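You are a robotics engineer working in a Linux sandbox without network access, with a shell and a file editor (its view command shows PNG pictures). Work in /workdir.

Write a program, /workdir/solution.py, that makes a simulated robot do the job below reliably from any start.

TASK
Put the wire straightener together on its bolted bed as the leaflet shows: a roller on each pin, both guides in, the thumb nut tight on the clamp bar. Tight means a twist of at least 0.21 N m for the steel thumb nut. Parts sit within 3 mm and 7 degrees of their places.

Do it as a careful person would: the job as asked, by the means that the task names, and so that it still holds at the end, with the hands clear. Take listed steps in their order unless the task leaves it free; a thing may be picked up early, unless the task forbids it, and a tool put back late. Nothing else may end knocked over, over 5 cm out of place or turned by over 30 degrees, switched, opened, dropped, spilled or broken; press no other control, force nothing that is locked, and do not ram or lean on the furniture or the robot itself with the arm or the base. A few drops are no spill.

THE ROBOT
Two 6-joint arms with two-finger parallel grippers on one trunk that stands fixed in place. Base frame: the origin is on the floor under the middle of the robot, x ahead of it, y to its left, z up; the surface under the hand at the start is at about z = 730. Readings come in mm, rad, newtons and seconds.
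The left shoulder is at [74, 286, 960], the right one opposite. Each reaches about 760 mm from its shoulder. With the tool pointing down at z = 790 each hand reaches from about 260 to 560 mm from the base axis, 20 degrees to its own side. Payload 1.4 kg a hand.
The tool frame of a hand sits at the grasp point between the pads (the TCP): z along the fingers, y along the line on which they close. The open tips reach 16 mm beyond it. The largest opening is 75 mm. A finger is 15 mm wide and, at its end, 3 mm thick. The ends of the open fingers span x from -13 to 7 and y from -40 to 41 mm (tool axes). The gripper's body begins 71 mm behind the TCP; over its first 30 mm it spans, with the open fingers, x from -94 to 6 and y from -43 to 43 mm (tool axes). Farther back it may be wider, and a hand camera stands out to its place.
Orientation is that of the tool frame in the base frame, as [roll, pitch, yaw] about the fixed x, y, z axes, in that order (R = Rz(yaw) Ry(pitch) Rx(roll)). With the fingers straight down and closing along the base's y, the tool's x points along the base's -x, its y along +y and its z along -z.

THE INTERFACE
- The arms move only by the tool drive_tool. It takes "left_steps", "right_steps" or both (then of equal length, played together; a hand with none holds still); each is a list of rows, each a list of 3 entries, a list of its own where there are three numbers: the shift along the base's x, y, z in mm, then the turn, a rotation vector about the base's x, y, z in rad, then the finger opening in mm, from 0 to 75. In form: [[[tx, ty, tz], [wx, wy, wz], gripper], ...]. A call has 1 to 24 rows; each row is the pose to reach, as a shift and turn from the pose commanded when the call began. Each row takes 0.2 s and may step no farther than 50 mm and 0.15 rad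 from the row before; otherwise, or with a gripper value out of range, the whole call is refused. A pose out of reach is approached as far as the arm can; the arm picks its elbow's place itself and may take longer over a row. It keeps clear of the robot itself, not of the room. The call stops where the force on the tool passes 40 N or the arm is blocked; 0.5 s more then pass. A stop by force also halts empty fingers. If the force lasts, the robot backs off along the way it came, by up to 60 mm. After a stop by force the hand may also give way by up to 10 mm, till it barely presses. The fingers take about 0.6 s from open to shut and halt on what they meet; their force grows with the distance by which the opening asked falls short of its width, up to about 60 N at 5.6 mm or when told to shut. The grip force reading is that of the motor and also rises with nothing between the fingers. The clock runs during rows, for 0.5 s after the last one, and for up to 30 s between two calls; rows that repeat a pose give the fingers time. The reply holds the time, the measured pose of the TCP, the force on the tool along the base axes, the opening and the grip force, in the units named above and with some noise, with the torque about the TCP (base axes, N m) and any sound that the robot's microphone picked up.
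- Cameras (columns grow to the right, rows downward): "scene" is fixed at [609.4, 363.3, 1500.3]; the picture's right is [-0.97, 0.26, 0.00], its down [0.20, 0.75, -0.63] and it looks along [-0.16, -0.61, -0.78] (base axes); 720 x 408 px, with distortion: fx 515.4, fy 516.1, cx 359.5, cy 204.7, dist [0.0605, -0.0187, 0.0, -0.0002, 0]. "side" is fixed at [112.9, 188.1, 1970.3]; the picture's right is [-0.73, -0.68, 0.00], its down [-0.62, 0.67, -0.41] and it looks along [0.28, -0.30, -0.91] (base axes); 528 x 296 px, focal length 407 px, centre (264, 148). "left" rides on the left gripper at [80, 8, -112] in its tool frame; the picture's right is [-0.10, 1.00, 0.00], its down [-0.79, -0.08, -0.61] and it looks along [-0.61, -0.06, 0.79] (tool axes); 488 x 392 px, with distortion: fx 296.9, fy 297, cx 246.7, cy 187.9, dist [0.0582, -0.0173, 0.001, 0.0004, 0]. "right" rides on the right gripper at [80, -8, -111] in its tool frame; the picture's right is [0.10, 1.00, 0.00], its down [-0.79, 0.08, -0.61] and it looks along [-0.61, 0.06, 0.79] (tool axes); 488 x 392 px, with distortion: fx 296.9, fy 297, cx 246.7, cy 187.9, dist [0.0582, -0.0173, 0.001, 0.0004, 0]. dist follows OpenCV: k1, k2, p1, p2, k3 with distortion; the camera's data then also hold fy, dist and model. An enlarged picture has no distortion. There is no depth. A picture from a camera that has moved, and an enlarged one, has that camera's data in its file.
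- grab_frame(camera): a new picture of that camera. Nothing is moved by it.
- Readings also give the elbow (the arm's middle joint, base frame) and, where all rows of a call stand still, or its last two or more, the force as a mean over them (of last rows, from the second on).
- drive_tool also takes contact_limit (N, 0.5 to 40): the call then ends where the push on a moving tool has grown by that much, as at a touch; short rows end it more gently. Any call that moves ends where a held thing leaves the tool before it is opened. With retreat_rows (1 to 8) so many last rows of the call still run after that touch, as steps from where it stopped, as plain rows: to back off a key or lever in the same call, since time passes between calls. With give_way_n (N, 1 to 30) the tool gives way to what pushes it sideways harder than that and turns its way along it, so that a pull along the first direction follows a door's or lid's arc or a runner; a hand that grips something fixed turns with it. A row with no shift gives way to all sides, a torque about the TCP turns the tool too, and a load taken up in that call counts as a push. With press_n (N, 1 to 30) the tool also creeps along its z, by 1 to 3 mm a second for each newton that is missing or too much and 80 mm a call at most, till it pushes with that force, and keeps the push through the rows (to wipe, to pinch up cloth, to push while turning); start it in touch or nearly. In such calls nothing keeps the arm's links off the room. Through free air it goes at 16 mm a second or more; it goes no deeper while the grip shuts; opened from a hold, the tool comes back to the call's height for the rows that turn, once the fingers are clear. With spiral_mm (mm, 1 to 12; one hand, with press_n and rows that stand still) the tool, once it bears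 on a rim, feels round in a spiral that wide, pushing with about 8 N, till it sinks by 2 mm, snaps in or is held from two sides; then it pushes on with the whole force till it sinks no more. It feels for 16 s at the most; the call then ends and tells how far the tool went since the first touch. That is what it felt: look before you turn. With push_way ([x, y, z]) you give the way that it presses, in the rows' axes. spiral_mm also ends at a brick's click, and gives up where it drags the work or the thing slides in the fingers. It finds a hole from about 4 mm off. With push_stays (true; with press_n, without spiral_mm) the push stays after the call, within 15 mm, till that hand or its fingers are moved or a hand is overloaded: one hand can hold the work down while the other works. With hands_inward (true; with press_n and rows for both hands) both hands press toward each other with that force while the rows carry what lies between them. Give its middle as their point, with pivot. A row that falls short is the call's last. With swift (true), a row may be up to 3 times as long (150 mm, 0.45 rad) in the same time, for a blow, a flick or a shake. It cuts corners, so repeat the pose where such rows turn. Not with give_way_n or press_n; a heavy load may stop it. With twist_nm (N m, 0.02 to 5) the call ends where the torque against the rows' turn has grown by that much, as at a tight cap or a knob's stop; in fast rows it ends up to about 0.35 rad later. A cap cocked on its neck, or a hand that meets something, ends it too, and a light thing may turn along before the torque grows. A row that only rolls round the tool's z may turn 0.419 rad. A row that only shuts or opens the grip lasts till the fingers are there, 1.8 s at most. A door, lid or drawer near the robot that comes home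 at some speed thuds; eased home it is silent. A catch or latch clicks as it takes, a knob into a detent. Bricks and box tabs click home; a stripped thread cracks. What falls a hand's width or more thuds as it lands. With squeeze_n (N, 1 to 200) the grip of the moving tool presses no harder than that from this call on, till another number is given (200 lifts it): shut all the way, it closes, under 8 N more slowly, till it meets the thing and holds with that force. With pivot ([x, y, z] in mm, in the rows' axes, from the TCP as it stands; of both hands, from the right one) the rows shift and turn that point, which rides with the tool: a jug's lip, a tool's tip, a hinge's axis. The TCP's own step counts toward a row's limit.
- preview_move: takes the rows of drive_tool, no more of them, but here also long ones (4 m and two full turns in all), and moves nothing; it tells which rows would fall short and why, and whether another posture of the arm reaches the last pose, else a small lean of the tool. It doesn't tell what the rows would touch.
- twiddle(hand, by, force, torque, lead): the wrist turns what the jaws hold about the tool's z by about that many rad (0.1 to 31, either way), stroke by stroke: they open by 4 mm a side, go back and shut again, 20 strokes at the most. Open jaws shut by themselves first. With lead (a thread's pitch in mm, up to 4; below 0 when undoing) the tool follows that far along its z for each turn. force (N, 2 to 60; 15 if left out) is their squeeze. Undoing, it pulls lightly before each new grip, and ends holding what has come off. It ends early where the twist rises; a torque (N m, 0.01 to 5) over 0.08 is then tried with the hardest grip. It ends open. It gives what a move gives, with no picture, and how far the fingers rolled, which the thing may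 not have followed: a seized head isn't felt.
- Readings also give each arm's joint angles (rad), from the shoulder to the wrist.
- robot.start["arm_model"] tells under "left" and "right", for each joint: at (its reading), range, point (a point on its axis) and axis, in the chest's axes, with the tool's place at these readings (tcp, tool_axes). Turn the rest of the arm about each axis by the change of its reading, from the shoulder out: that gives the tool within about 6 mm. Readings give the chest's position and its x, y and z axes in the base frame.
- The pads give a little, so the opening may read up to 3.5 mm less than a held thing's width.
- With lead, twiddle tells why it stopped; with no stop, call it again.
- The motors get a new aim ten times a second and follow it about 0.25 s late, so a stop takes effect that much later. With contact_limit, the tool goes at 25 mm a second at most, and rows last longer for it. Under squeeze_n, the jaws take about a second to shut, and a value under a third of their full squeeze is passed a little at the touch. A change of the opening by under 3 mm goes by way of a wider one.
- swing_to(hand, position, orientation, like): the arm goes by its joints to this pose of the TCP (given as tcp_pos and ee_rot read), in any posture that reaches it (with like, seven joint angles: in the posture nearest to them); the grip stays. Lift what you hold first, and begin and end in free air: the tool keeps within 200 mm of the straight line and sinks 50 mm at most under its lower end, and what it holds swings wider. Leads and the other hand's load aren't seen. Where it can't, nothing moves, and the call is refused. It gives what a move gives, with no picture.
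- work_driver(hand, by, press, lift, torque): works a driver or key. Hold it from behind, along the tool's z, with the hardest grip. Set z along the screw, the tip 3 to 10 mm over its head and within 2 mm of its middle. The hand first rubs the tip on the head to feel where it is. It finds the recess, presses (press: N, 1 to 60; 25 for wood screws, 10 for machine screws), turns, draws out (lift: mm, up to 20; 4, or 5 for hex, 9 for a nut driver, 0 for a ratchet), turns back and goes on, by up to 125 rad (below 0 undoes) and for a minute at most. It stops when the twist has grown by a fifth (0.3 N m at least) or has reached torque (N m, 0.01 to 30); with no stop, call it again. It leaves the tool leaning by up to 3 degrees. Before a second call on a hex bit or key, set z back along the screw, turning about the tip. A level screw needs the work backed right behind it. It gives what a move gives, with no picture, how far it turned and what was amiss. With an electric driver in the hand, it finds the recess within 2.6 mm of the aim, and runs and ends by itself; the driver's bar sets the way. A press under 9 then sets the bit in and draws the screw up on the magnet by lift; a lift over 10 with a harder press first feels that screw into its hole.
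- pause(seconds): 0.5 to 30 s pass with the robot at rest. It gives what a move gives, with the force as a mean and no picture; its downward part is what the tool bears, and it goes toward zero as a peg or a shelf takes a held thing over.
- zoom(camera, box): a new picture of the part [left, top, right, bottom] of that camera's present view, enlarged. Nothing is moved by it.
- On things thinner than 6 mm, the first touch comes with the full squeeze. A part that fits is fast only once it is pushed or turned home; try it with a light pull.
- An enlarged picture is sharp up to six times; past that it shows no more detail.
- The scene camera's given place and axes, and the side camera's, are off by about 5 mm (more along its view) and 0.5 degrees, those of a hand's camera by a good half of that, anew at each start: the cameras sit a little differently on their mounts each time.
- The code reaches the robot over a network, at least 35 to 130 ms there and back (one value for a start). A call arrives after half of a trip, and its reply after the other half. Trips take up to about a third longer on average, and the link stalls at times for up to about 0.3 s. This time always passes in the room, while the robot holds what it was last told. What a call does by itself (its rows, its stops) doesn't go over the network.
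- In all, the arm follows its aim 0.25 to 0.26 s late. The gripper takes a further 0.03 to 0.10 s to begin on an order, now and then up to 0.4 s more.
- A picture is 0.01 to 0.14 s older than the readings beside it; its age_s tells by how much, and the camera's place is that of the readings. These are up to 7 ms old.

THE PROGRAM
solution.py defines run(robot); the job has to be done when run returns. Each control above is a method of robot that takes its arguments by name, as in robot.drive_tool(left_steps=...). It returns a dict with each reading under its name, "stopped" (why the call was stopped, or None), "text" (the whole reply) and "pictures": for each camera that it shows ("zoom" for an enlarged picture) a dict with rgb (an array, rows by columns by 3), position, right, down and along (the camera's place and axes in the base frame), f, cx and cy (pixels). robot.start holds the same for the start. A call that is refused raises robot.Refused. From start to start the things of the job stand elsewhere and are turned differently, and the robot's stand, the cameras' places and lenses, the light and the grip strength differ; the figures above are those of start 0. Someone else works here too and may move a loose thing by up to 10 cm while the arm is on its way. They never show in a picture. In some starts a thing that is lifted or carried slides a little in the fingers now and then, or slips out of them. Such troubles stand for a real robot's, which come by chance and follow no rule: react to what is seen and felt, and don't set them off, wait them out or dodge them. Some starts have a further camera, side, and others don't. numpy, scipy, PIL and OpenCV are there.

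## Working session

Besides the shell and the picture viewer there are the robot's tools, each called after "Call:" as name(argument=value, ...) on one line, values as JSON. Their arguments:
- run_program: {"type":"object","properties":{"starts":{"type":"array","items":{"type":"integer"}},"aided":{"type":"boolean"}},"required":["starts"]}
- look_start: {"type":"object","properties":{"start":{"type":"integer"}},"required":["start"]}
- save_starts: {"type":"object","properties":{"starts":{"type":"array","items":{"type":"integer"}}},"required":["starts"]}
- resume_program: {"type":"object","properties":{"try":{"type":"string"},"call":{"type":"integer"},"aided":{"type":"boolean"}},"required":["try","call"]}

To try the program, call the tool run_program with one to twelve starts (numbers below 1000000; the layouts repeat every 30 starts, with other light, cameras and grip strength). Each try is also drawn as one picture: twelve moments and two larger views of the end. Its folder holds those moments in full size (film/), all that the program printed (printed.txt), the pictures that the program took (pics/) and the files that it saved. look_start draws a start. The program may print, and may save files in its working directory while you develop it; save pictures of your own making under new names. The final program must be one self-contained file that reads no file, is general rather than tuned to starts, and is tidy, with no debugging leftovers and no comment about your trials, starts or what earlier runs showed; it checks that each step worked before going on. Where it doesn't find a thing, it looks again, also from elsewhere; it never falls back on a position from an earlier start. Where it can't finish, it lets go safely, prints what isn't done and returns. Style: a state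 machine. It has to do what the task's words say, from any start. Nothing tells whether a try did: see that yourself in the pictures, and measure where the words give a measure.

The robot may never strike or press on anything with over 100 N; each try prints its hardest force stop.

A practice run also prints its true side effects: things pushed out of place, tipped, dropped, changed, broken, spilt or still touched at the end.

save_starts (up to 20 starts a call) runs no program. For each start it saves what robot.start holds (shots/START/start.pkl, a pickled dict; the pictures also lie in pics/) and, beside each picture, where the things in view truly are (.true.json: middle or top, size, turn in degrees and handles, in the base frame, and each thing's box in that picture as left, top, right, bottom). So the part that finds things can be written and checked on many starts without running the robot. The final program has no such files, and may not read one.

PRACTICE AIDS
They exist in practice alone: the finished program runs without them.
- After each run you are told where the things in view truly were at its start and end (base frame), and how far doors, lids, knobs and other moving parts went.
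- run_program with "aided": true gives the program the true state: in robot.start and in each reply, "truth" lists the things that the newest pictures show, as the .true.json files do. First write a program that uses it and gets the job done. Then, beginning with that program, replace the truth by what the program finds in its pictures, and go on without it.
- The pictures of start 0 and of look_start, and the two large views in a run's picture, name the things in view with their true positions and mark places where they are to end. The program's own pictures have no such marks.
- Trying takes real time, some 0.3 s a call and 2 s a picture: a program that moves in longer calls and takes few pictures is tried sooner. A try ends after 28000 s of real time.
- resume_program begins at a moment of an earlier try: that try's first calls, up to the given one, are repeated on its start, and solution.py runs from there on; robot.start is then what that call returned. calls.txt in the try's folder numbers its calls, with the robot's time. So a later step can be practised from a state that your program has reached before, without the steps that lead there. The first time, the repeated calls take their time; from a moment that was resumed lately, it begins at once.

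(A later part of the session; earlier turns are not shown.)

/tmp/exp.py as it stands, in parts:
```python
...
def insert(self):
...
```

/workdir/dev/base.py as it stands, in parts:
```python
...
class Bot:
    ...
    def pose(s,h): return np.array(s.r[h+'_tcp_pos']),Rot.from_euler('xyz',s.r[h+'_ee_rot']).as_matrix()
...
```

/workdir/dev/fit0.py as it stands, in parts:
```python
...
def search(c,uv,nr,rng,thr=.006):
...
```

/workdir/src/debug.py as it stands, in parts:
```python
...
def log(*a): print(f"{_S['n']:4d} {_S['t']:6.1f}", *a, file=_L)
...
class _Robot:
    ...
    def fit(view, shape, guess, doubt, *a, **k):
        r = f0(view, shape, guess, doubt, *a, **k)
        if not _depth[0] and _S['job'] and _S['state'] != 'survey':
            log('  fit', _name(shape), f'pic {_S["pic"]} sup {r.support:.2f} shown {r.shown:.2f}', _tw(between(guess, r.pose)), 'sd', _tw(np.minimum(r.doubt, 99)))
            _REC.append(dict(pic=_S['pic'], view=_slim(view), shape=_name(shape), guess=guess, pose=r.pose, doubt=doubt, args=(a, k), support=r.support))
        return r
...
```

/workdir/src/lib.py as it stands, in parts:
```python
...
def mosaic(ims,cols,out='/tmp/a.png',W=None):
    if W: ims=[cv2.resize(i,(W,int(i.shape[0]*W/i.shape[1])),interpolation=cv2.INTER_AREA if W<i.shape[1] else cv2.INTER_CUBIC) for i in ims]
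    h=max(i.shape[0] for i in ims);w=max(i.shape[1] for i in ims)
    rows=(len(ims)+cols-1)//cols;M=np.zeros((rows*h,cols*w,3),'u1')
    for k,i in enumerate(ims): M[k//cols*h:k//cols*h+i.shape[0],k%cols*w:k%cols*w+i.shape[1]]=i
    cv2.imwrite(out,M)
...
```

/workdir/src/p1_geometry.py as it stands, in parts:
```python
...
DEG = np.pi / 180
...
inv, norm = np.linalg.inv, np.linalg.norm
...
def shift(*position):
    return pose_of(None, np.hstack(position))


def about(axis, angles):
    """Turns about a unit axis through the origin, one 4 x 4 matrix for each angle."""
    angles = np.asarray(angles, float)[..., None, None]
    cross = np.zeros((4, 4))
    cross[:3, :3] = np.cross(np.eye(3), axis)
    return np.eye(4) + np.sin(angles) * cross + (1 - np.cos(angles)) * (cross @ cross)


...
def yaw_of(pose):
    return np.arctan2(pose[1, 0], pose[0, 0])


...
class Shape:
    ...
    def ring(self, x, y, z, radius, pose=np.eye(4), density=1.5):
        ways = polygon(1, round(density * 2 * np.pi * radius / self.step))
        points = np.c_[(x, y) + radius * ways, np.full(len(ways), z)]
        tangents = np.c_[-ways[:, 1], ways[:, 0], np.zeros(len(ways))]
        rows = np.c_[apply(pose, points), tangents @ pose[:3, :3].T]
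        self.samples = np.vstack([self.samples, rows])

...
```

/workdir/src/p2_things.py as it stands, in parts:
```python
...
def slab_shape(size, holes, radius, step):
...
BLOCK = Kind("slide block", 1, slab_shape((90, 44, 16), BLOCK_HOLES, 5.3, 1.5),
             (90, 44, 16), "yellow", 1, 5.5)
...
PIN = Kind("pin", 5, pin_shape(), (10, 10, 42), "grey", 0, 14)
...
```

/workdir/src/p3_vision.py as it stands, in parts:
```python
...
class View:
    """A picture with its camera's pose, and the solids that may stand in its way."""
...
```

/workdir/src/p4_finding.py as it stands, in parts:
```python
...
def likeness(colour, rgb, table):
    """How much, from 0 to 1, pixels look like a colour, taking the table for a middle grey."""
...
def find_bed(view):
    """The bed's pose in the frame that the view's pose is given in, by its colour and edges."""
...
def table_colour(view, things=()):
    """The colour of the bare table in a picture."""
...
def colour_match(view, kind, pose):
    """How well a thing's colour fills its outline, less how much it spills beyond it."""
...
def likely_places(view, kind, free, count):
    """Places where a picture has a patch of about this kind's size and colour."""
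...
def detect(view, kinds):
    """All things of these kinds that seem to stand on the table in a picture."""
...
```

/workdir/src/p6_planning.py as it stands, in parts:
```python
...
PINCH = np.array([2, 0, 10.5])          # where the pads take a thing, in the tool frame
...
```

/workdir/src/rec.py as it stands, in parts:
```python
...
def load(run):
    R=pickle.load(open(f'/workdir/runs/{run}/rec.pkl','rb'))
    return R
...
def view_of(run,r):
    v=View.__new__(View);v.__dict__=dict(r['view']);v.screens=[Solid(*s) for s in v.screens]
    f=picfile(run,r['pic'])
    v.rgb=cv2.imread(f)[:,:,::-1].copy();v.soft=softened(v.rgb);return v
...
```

```bash
cd /workdir; grep -n "loose\|PLAN\|Setback\|truth" runs/011_start1/log.txt | cut -c1-330 | tail -22; ls runs/011_start1/film; echo; grep -n "loose\|PLAN\|locate" runs/016_start1/log.txt runs/015_start1/log.txt| cut -c1-330
```

```text
71:  68  105.0   truth [100.3   1.9   6. ] yaw 113 tilt 0
92:  85  125.8   truth [37.3  2.2 34. ] yaw 90 tilt 0
99:  89  129.7   truth [37.3  2.2 32. ] yaw 90 tilt 0
101:  89  129.7   PLAN pin right cost 0.1 width 10 pick (2.0 -168.3 57.1 yaw -160 lean 15.0) place (-7.8 26.5 55.3 yaw -136 lean 15.3) seat
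105:  91  138.0   truth [  -0.7 -166.6   33. ] yaw -94 tilt 0
128: 109  160.0   truth [-8.6 28.5 34. ] yaw -68 tilt 0
135: 113  163.9   truth [-8.6 28.5 31. ] yaw -68 tilt 0
137: 113  163.9   PLAN pin right cost 0.1 width 10 pick (-35.0 -165.3 56.9 yaw -160 lean 10.0) place (-36.5 -0.1 55.0 yaw -146 lean 10.2) seat
141: 115  173.1   truth [ -37.7 -163.3   33. ] yaw -94 tilt 0
166: 136  199.0   truth [-37.7   1.7  34. ] yaw -78 tilt 1
173: 140  202.9   truth [-37.7   2.7  31. ] yaw -79 tilt 0
175: 140  202.9   PLAN roller right cost 0.2 width 32 pick (-18.8 -322.3 19.5 yaw 170 lean 15.0) place (-5.9 27.6 58.8 yaw -150 lean 15.0) seat
179: 142  209.8   truth [ -21.6 -319.4    7. ] yaw 112 tilt 0
202: 160  233.0   truth [-7.6 29.5 48. ] yaw 152 tilt 1
209: 164  236.6   truth [-8.6 28.5 33. ] yaw 152 tilt 0
211: 164  236.6   PLAN guide right cost 0.3 width 10 pick (75.3 -306.4 38.8 yaw 143 lean 10.0) place (-21.5 -99.1 49.2 yaw 180 lean 9.9) seat
215: 166  240.8   truth [  71.5 -305.    18. ] yaw 50 tilt 0
231: 184  256.8   loose ['roller -246,-39 0.81', 'roller -116,-239 0.78', 'roller 111,-370 0.78', 'guide -118,137 0.77', 'roller -138,-376 0.74', 'reel -130,315 0.74', 'nut 87,-172 0.69', 'reel -29,315 0.67']
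233: 184  256.8   PLAN guide right cost 0.6 width 16 pick (-118.9 136.7 39.2 yaw -136 lean 15.0) place (-21.7 -99.9 49.5 yaw -90 lean 15.1) seat
237: 186  269.6   truth [-119.9  139.1   18. ] yaw -140 tilt 0
259: 204  293.2   truth [-23.3 -97.4  32. ] yaw -90 tilt 2
266: 208  297.1   truth [-23.3 -96.4  28. ] yaw -90 tilt 0
00_0s.png
01_13s.png
02_37s.png
03_57s.png
04_73s.png
05_101s.png
06_119s.png
07_153s.png
08_184s.png
09_223s.png
10_271s.png
11_302s.png

runs/016_start1/log.txt:5:  11    7.1   loose ['bar 102,-0 0.81', 'roller -246,-40 0.81', 'nut 86,-173 0.80', 'roller -117,-240 0.79', 'roller -18,-324 0.78', 'guide -119,136 0.77', 'roller 110,-371 0.77', 'rack -74,-164 0.74', 'roller -138,-377 0.73', 'reel -130,314 0.73', 'guide 75,-307 0.69', 'reel -30,314 0.67', 'pin 2,-169 
runs/016_start1/log.txt:8:  19    7.1   loose ['bar 102,-0 0.81', 'roller -246,-40 0.81', 'nut 86,-173 0.80', 'roller -117,-240 0.79', 'roller -18,-324 0.78', 'block 5,207 0.78', 'guide -119,136 0.77', 'roller 110,-371 0.77', 'rack -74,-164 0.74', 'reel -130,314 0.73', 'roller -138,-377 0.73', 'guide 75,-307 0.69', 'reel -30,314
runs/016_start1/log.txt:10:  19    7.1   PLAN slide block left cost 2.9 width 44 pick (3.1 208.1 27.8 yaw 155 lean 20.0) place (2.8 1.7 45.9 yaw 90 lean 20.0) seat
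runs/016_start1/log.txt:23:  31   48.6   locate slide block pic 32 score 0.72 [-0.9 2.6 -0.5 | 0.2 0.4 0.3] (3.7 210.0 7.5 yaw -24 lean 0.5)
runs/016_start1/log.txt:27:  33   50.5   locate slide block pic 34 score 0.18 [0.0 5.7 2.2 | -0.9 -1.0 -1.3] (3.7 215.7 9.7 yaw -26 lean 0.9)
runs/016_start1/log.txt:31:  43   57.0   loose ['bar 102,-0 0.81', 'roller -246,-40 0.81', 'nut 86,-173 0.80', 'roller -117,-240 0.78', 'roller -18,-324 0.78', 'guide -119,136 0.77', 'roller 110,-371 0.76', 'rack -74,-164 0.74', 'roller -138,-377 0.73', 'reel -130,314 0.73', 'guide 75,-308 0.70', 'reel -30,314 0.67', 'pin 2,-169
runs/016_start1/log.txt:34:  51   57.0   loose ['bar 102,-0 0.81', 'roller -246,-40 0.81', 'nut 86,-173 0.80', 'roller -117,-240 0.78', 'roller -18,-324 0.78', 'guide -119,136 0.77', 'roller 110,-371 0.76', 'rack -74,-164 0.74', 'reel -130,314 0.73', 'roller -138,-377 0.72', 'guide 75,-307 0.69', 'reel -30,314 0.67', 'pin 2,-169
runs/015_start1/log.txt:5:  11    7.1   loose ['bar 102,-0 0.81', 'roller -246,-40 0.81', 'roller -117,-240 0.79', 'roller -18,-324 0.78', 'guide -119,136 0.77', 'roller 110,-371 0.77', 'rack -74,-164 0.74', 'reel -130,314 0.73', 'roller -139,-377 0.73', 'nut 86,-173 0.71', 'guide 75,-307 0.69', 'reel -30,314 0.67', 'pin 2,-169 
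runs/015_start1/log.txt:8:  19    7.1   loose ['bar 102,-0 0.81', 'roller -246,-40 0.81', 'roller -117,-240 0.79', 'roller -18,-324 0.78', 'block 5,207 0.77', 'guide -119,136 0.77', 'roller 110,-371 0.77', 'rack -74,-164 0.74', 'reel -130,314 0.73', 'roller -139,-377 0.73', 'nut 86,-173 0.70', 'guide 75,-307 0.69', 'reel -30,314
runs/015_start1/log.txt:10:  19    7.1   PLAN slide block left cost 2.9 width 44 pick (3.1 208.1 27.8 yaw 155 lean 20.0) place (2.8 1.7 45.9 yaw 90 lean 20.0) seat
runs/015_start1/log.txt:23:  31   44.2   locate slide block pic 32 score 0.73 [-0.9 3.1 -0.5 | 0.3 0.4 0.3] (3.7 210.4 7.4 yaw -24 lean 0.5)
runs/015_start1/log.txt:27:  33   46.1   locate slide block pic 34 score 0.74 [0.2 -0.8 -0.6 | 0.4 0.1 0.0] (4.0 209.7 6.8 yaw -24 lean 0.8)
runs/015_start1/log.txt:55:  52   73.7   PLAN clamp bar right cost 1.7 width 22 pick (98.9 -1.7 20.7 yaw -157 lean 30.0) place (34.5 -0.0 48.9 yaw 180 lean 29.9) seat
runs/015_start1/log.txt:69:  66  103.0   locate clamp bar pic 67 score 0.82 [1.6 -0.4 1.0 | -0.3 0.3 -0.1] (103.7 -0.7 6.9 yaw 112 lean 0.4)
runs/015_start1/log.txt:73:  68  105.1   locate clamp bar pic 69 score 0.80 [0.6 1.0 -0.3 | -0.1 -0.2 -0.0] (104.3 0.3 6.6 yaw 112 lean 0.5)
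runs/015_start1/log.txt:102:  88  129.5   PLAN thumb nut right cost 0.2 width 30 pick (84.2 -173.7 21.1 yaw -170 lean 20.0) place (36.5 -0.9 71.4 yaw -150 lean 19.9) seat
runs/015_start1/log.txt:105:  90  132.7   locate thumb nut pic 91 score 0.56 [3.5 0.1 -7.6 | -0.5 0.6 -1.1] (89.4 -173.3 -0.4 yaw -1 lean 0.7)
runs/015_start1/log.txt:109:  92  134.9   locate thumb nut pic 93 score 0.07 [-3.6 3.0 -0.5 | 0.1 0.1 -0.4] (85.8 -170.2 -0.9 yaw -2 lean 0.7)
```

```bash
cd /workdir; ls runs/011_start1/pics | grep -v json | sed -n '55,80p' | tr '\n' ' '; echo; ls runs/016_start1/pics | grep -v json | tr '\n' ' '; cat > /tmp/v.py <<'E'
import sys;sys.path.insert(0,'/workdir/src')
from lib import *
fs=sys.argv[2:];mosaic([cv2.imread(f) for f in fs],int(sys.argv[1]))
E
sed -n 1,14p runs/016_start1/calls.txt | cut -c1-150
```

```text
166_right.png 169_zoom.png 171_zoom.png 179_right.png 180_zoom.png 182_right.png 193_right.png 195_zoom.png 197_zoom.png 208_scene.png 209_zoom.png 210_zoom.png 211_zoom.png 212_zoom.png 213_zoom.png 214_zoom.png 216_zoom.png 219_zoom.png 226_right.png 227_zoom.png 229_right.png 240_right.png 
000_left.png 000_right.png 000_scene.png 000_side.png 001_zoom.png 005_scene.png 006_zoom.png 007_zoom.png 008_zoom.png 009_zoom.png 011_zoom.png 012_zoom.png 013_zoom.png 014_scene.png 015_zoom.png 016_zoom.png 017_zoom.png 018_zoom.png 020_zoom.png 021_zoom.png 022_zoom.png 025_left.png 027_left.png 030_left.png 032_left.png 035_left.png 037_zoom.png 039_zoom.png 044_scene.png 045_zoom.png 046_zoom.png 047_zoom.png 048_zoom.png 049_zoom.png 051_zoom.png 052_zoom.png 053_scene.png 054_zoom.png 055_zoom.png 056_zoom.png 057_zoom.png 058_zoom.png 060_zoom.png 061_zoom.png 1 0.4 s zoom
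2 4.8 s drive_tool
3 7.1 s drive_tool
4 7.2 s grab_frame
5 8.3 s zoom
6 9.5 s zoom
7 10.9 s zoom
8 12.3 s zoom
9 13.6 s zoom
10 14.9 s zoom
11 16.3 s zoom
12 16.4 s grab_frame
13 17.7 s zoom
14 19.0 s zoom
```

```bash
cd /workdir; python3 /tmp/v.py 2 runs/011_start1/pics/208_scene.png runs/016_start1/pics/005_scene.png runs/016_start1/pics/044_scene.png runs/011_start1/pics/210_zoom.png
```

```text
(no output)
```

View /tmp/a.png

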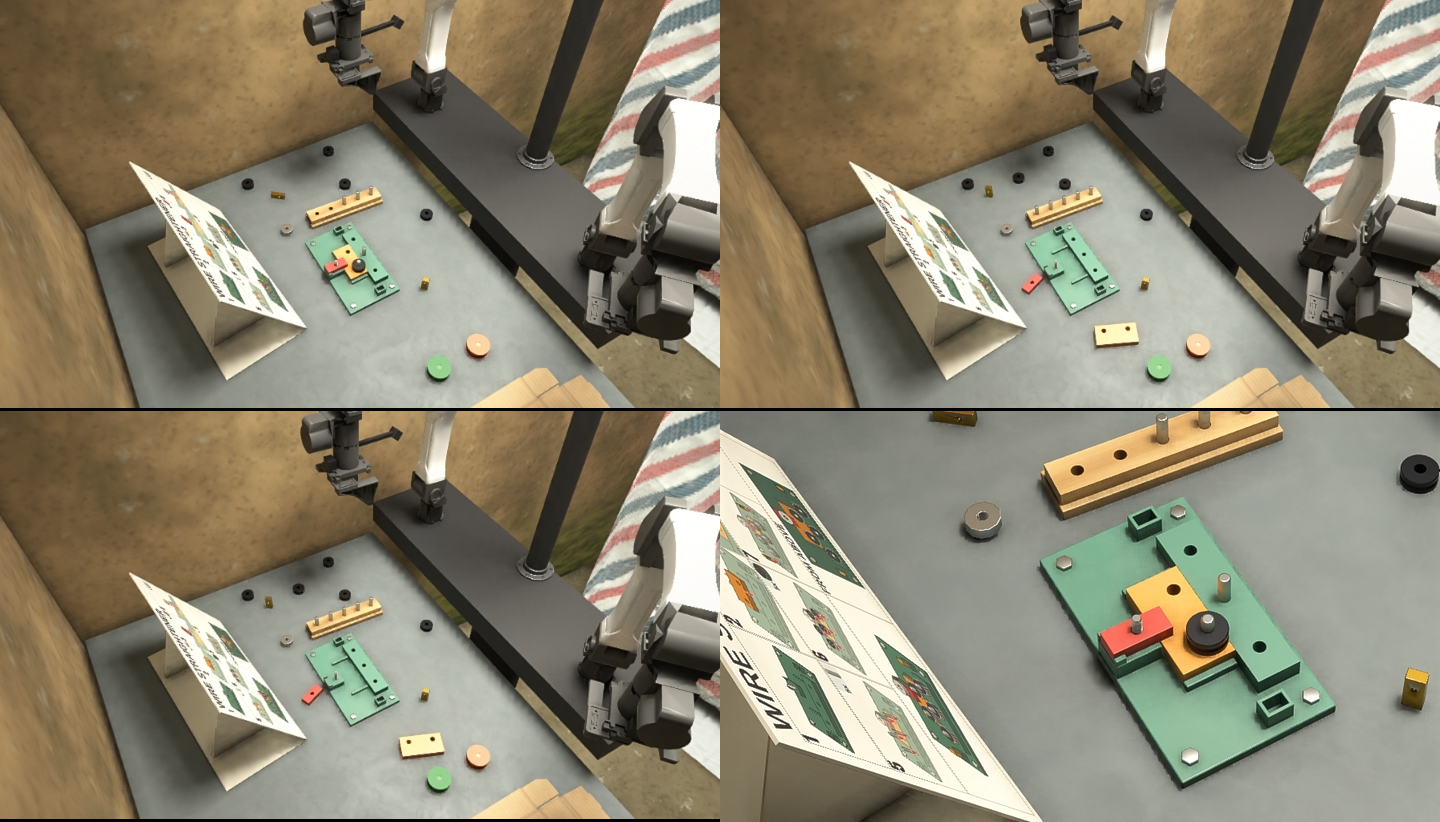

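```bash
cd /workdir; cat runs/016_start1/pics/005_scene.json | head -c 600; echo; cat > /tmp/t1.py <<'E'
import sys;sys.path.insert(0,'/workdir/src')
from lib import *
def pic(f):
    d=json.load(open(f[:-4]+'.json'));d['rgb']=cv2.imread(f)[:,:,::-1].copy();return d
if __name__=='__main__':
  for f in ('005','014','044','053'):
    v=View(pic(f'/workdir/runs/016_start1/pics/{f}_scene.png'));bed=find_bed(v).pose;v.pose=inv(bed)@v.read_pose;v.table=table_colour(v)
    print(f,v.table,v.rgb[333,395],likeness('yellow',v.rgb[333,395],v.table))
    print(likely_places(v,BLOCK,off_bed,6))
    for t in detect(v,[BLOCK]):print(t.at,yaw_of(t.pose)/DEG,t.score,colour_match(v,BLOCK,t.pose))
E
python3 /tmp/t1.py
```

```text
{"position": [819.0, 629.5, 1797.7], "right": [-0.8687, 0.4954, 0.0], "down": [0.3729, 0.6539, -0.6583], "along": [-0.3261, -0.5719, -0.7527], "f": 538.9, "cx": 359.5, "cy": 204.7, "fy": 539.6, "dist": [0.0605, -0.0187, 0.0, -0.0002, 0], "model": "radial", "age_s": 0.074}
005 [184. 187. 176.] [254 248 192] 0.5590589426549246
[[-128.  -160.     9.6]
 [ -22.  -168.     9.6]
 [ 248.  -470.     9.6]
 [ 146.  -470.     9.6]
 [ -64.  -470.     9.6]
 [-330.   398.     9.6]]
[-126.47 -152.81    8.02] -41.12694406484637 0.2207518268692123 0.6537322660723308
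[ -22.05 -171.6     8.2 ] 175.83433222951277 0.5063829767600173 0.8193613476827993
[ 225.25 -450.22    8.01] -170.7980513513955 0.26289888607798617 0.6281156402000416
[ 133.08 -456.86    7.88] 172.63235217749417 0.2431591083126296 0.5633072304707847
014 [178. 182. 171.] [255 247 184] 0.8817239451502819
[[-130.  -160.     9.6]
 [ -22.  -168.     9.6]
 [  10.   206.     9.6]
 [ 248.  -470.     9.6]
 [ 146.  -470.     9.6]
 [ -60.  -470.     9.6]]
[-132.83 -164.15    7.95] -4.504083844128476 0.49336035004708995 0.8392629832079778
[ -21.84 -171.63    8.2 ] 175.90107119813115 0.506594468211735 0.8181987633930569
[  4.54 207.73   8.01] -24.781089891629364 0.776198592728006 0.8705041134765104
[ 225.57 -449.82    8.  ] -171.5171626201669 0.2636102446860152 0.6270121632613133
044 [177.  181.  170.5] [168 168 157] 0.0
[[-130.  -160.     9.6]
 [ -22.  -168.     9.6]
 [ 248.  -470.     9.6]
 [ 152.  -470.     9.6]
 [ -60.  -470.     9.6]
 [ -34.   232.     9.6]]
[-132.59 -163.99    7.95] -4.606398318101308 0.49123611260947425 0.8317384086383142
[ -22.   -171.65    8.2 ] 175.8225780549052 0.5120176349375718 0.8198383405041982
[ 225.64 -451.41    7.95] -173.81258586455667 0.26609371440766744 0.6194981970386519
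[ 134.12 -456.08    7.85] 174.85761372574217 0.24808661783047098 0.5666666666666667
053 [179. 182. 172.] [170 169 158] 0.0
[[-130.  -160.     9.6]
 [ -22.  -168.     9.6]
 [ 248.  -470.     9.6]
 [ 148.  -470.     9.6]
 [ -62.  -470.     9.6]
 [ -34.   232.     9.6]]
[-132.46 -164.15    7.95] -5.327301553312965 0.49303569467021785 0.8272609880924713
[ -22.   -171.64    8.2 ] 175.74886807840167 0.5124949667749472 0.8223994511998438
[ 225.28 -450.54    8.01] -171.99013576705212 0.2541324871889634 0.6287349249894545
[ 133.63 -456.58    7.83] 173.4391687297685 0.24520335214894098 0.5630947821142629
```

```bash
cd /workdir; cat > /tmp/t2.py <<'E'
import sys;sys.path.insert(0,'/workdir/src')
from rec import *
import re
# rim depth seen per run and kind
for run in sorted(os.listdir('/workdir/runs')):
    if not run.startswith('017'):continue
    D={}
    for l in open(f'/workdir/runs/{run}/log.txt'):
        m=re.search(r'RESULT (\w+) ([DW]) .* seen (\S+) \[(.*?)\] sup (\S+) truth \[(.*?)\]',l)
        if m:D.setdefault(m[1],[]).append((float(m[6].split()[2]),float(m[3])))
    for k,v in D.items():
        v=np.array(v);top=v[:,0]>=v[:,0].max()-.5;print(run,k,'rim z',v[:,0].max(),'seen',np.median(v[top,1]),v[top,1].std().round(2),top.sum())
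def slab(size,holes,r,step):return slab_shape(size,holes,r,step)
def gshape(d,dz):
    g=slab_shape((10-d,16-d,36-dz),[],0,0.8)
    for x in (-5,5):g.ring(0,0,0,2.2,shift(x,0,5)@about(Y,np.pi/2))
    return g
for run in ('017_start11','017_start12','017_start2','017_start5','017_start17','017_start0'):
    R=[r for r in load(run) if r['shape'] in('GUIDE','BAR','PIN') and 'args' in r and r['args'][1].get('pivot') is not None]
    for name in ('GUIDE','BAR','PIN'):
      rs=[r for r in R if r['shape']==name][:3]
      if not rs:continue
      var={'GUIDE':[gshape(0,0),gshape(.2,.2),gshape(.3,.3),gshape(.3,0),gshape(0,.6)],'BAR':[slab((22-d,50-d,12-d),[(0,0)],r,1) for d,r in((0,4.6),(.2,4.6),(.3,4.6),(.3,4.7))],'PIN':[PIN.shape]}[name]
      out=[]
      for sh in var:
        o=[]
        for r in rs:
            v=view_of(run,r);f=fit(v,sh,r['pose'],r['doubt'],(3,2,1.4,1,.7),pivot=PINCH);ray=r['pose'][:3,3]-v.eye
            o.append([(f.pose[:3,3]-r['pose'][:3,3])@ray/norm(ray),f.support,f.pose[1,3]])
        out.append(np.mean(o,0))
      print(run,name,*out)
E
python3 /tmp/t2.py
```

```text
017_start0 bar rim z 58.0 seen 1.0 0.0 1
017_start11 guide rim z 44.0 seen 2.7 0.16 12
017_start12 pin rim z 47.0 seen -0.4 0.05 11
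017_start12 roller rim z 59.0 seen 2.0 0.0 1
017_start17 bar rim z 58.0 seen 0.8500000000000001 0.2 6
017_start2 guide rim z 44.0 seen 2.1 0.16 9
017_start5 pin rim z 47.0 seen 0.9 0.09 11
017_start5 roller rim z 59.0 seen 2.0 0.0 1
017_start11 GUIDE [-0.01  0.72  0.36] [-1.87  0.74  0.24] [-2.73  0.73  0.19] [-2.42  0.72  0.19] [-0.33  0.73  0.34]
017_start12 GUIDE [-0.06  0.8  -0.29] [-1.79  0.8  -0.18] [-2.63  0.8  -0.13] [-2.31  0.79 -0.14] [-0.83  0.78 -0.25]
017_start12 PIN [-0.01  0.6   0.14]
017_start2 GUIDE [0.02 0.75 0.23] [-1.4   0.72  0.26] [-1.95  0.71  0.21] [-1.57  0.71  0.24] [-0.72  0.75  0.3 ]
017_start5 GUIDE [ 0.08  0.73 -0.06] [-1.32  0.72  0.04] [-2.07  0.72  0.09] [-1.67  0.71  0.01] [-1.68  0.71  0.01]
017_start5 PIN [0.49 0.53 0.24]
017_start17 BAR [0.   0.77 0.27] [-1.3   0.76  0.2 ] [-1.93  0.74  0.17] [-1.96  0.73  0.16]
017_start0 BAR [0.01 0.72 0.2 ] [-1.45  0.72  0.09] [-2.16  0.72  0.04] [-2.22  0.74  0.03]
```

```bash
cd /workdir; sed -n 30,52p runs/017_start17/log.txt | cut -c1-170; python3 src/rec.py 017_start17 42,49,56 1.0 3
```

```text
  31   49.8   travel r (2.8 -8.6 97.9 yaw -90 lean 14.2) miss [-2.1 -2.0 2.0 | -0.4 0.6 0.0] F [-2.4 -1.8 -4.7] gap 44.3
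  32   49.8   camera pic 33 wide False sup 0.62 shown 0.36 [-1.0 -1.3 -2.9 | -0.1 -0.4 -0.1] sd [0.7 0.8 0.6 | 0.3 0.2 0.1]
  33   49.8   fit BLOCK pic 34 sup 0.69 shown 1.00 [0.2 -0.0 0.7 | 0.1 -0.1 -0.0] sd [0.1 0.0 0.2 | 0.3 0.1 0.1]
  33   49.8 INSERT cpu 11
  34   52.5   glide r (2.9 -8.5 62.6 yaw -90 lean 14.2) miss [2.3 1.8 -1.4 | 0.6 -0.6 0.1] F [-6.5 -2.9 -4.3] gap 44.3
  35   54.0   glide r (6.9 -11.0 73.5 yaw -90 lean 24.2) miss [-0.8 -3.4 -3.2 | -1.0 0.3 -0.3] F [ 6.   2.6 -4.6] gap 44.3
  36   54.0   camera pic 37 wide False sup 0.66 shown 0.33 [-0.1 -1.1 -1.5 | -0.1 0.6 -0.2] sd [0.5 0.4 0.5 | 0.2 0.2 0.1]
  37   54.0   fit BLOCK pic 38 sup 0.70 shown 1.00 [0.2 -0.1 -0.4 | 0.0 0.2 -0.1] sd [0.1 0.0 0.1 | 0.2 0.1 0.1]
  38   55.6   glide r (6.8 -10.8 68.1 yaw -90 lean 24.4) miss [-1.5 -0.7 -0.9 | -0.5 0.4 -0.0] F [ 5.2  1.4 -4.5] gap 44.3
  39   57.0   glide r (6.8 -10.8 63.1 yaw -90 lean 24.4) miss [-0.9 -1.5 -2.2 | -0.1 0.1 0.1] F [ 3.   1.  -5.6] gap 44.3
  40   60.8   DEPTH slide block 3.0 off [ 1.9 -5.1] truth [-1.5 14.2 32. ] yaw -90 tilt 8
  41   60.8   camera pic 42 wide False sup 0.63 shown 0.39 [-1.0 3.1 1.5 | 0.2 -0.0 0.3] sd [0.4 0.2 0.3 | 0.1 0.1 0.1]
  41   60.8 RESULT block T (0, 0) [-1.  -1.6 -2.2] 3.0 seen 1.6 [ 0.4 -0.9] sup 0.63 truth [-1.5 14.2 32. ] yaw -90 tilt 8
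  42   62.5   glide r (2.8 -8.3 62.2 yaw -90 lean 14.4) miss [0.4 4.2 3.5 | 0.8 -0.2 0.2] F [-4.2 -0.7 -4.5] gap 44.3
  43   64.0   glide r (6.8 -10.8 73.1 yaw -90 lean 24.4) miss [-0.2 -3.4 -2.0 | -0.7 0.1 -0.3] F [ 6.9  1.9 -4.9] gap 44.3
  44   64.0   camera pic 45 wide False sup 0.66 shown 0.34 [-0.2 -0.2 0.1 | 0.1 0.1 -0.0] sd [0.5 0.4 0.5 | 0.2 0.2 0.1]
  45   65.5   glide r (8.8 -10.8 68.1 yaw -90 lean 24.4) miss [0.3 0.4 2.6 | -0.1 -0.3 -0.2] F [-5.7 -0.9 -3.9] gap 44.3
  46   67.1   glide r (8.8 -10.8 63.1 yaw -90 lean 24.4) miss [-1.6 -1.2 0.2 | -0.1 0.3 -0.0] F [-4.1 -2.6 -3.9] gap 44.3
  47   70.9   DEPTH slide block 0.1 off [ 4.4 -1.8] truth [ 1.5 18.2 37. ] yaw -90 tilt 9
  48   70.9   camera pic 49 wide False sup 0.39 shown 0.37 [-0.1 -0.5 1.3 | 1.2 0.7 -0.1] sd [0.5 0.3 0.4 | 0.2 0.2 0.1]
  48   70.9 RESULT block T (2, 0) [-1.8 -1.3  0.2] 0.1 seen -0.1 [ 4.  -0.9] sup 0.39 truth [ 1.5 18.2 37. ] yaw -90 tilt 9
  49   72.6   glide r (2.8 -8.3 62.2 yaw -90 lean 14.4) miss [0.5 4.2 1.0 | 1.0 -0.3 0.3] F [-2.9 -1.4 -4.6] gap 44.3
  50   74.1   glide r (6.8 -10.8 73.1 yaw -90 lean 24.4) miss [-0.0 -3.2 -3.2 | -0.7 0.3 -0.2] F [ 3.8  0.3 -4.4] gap 44.3
```

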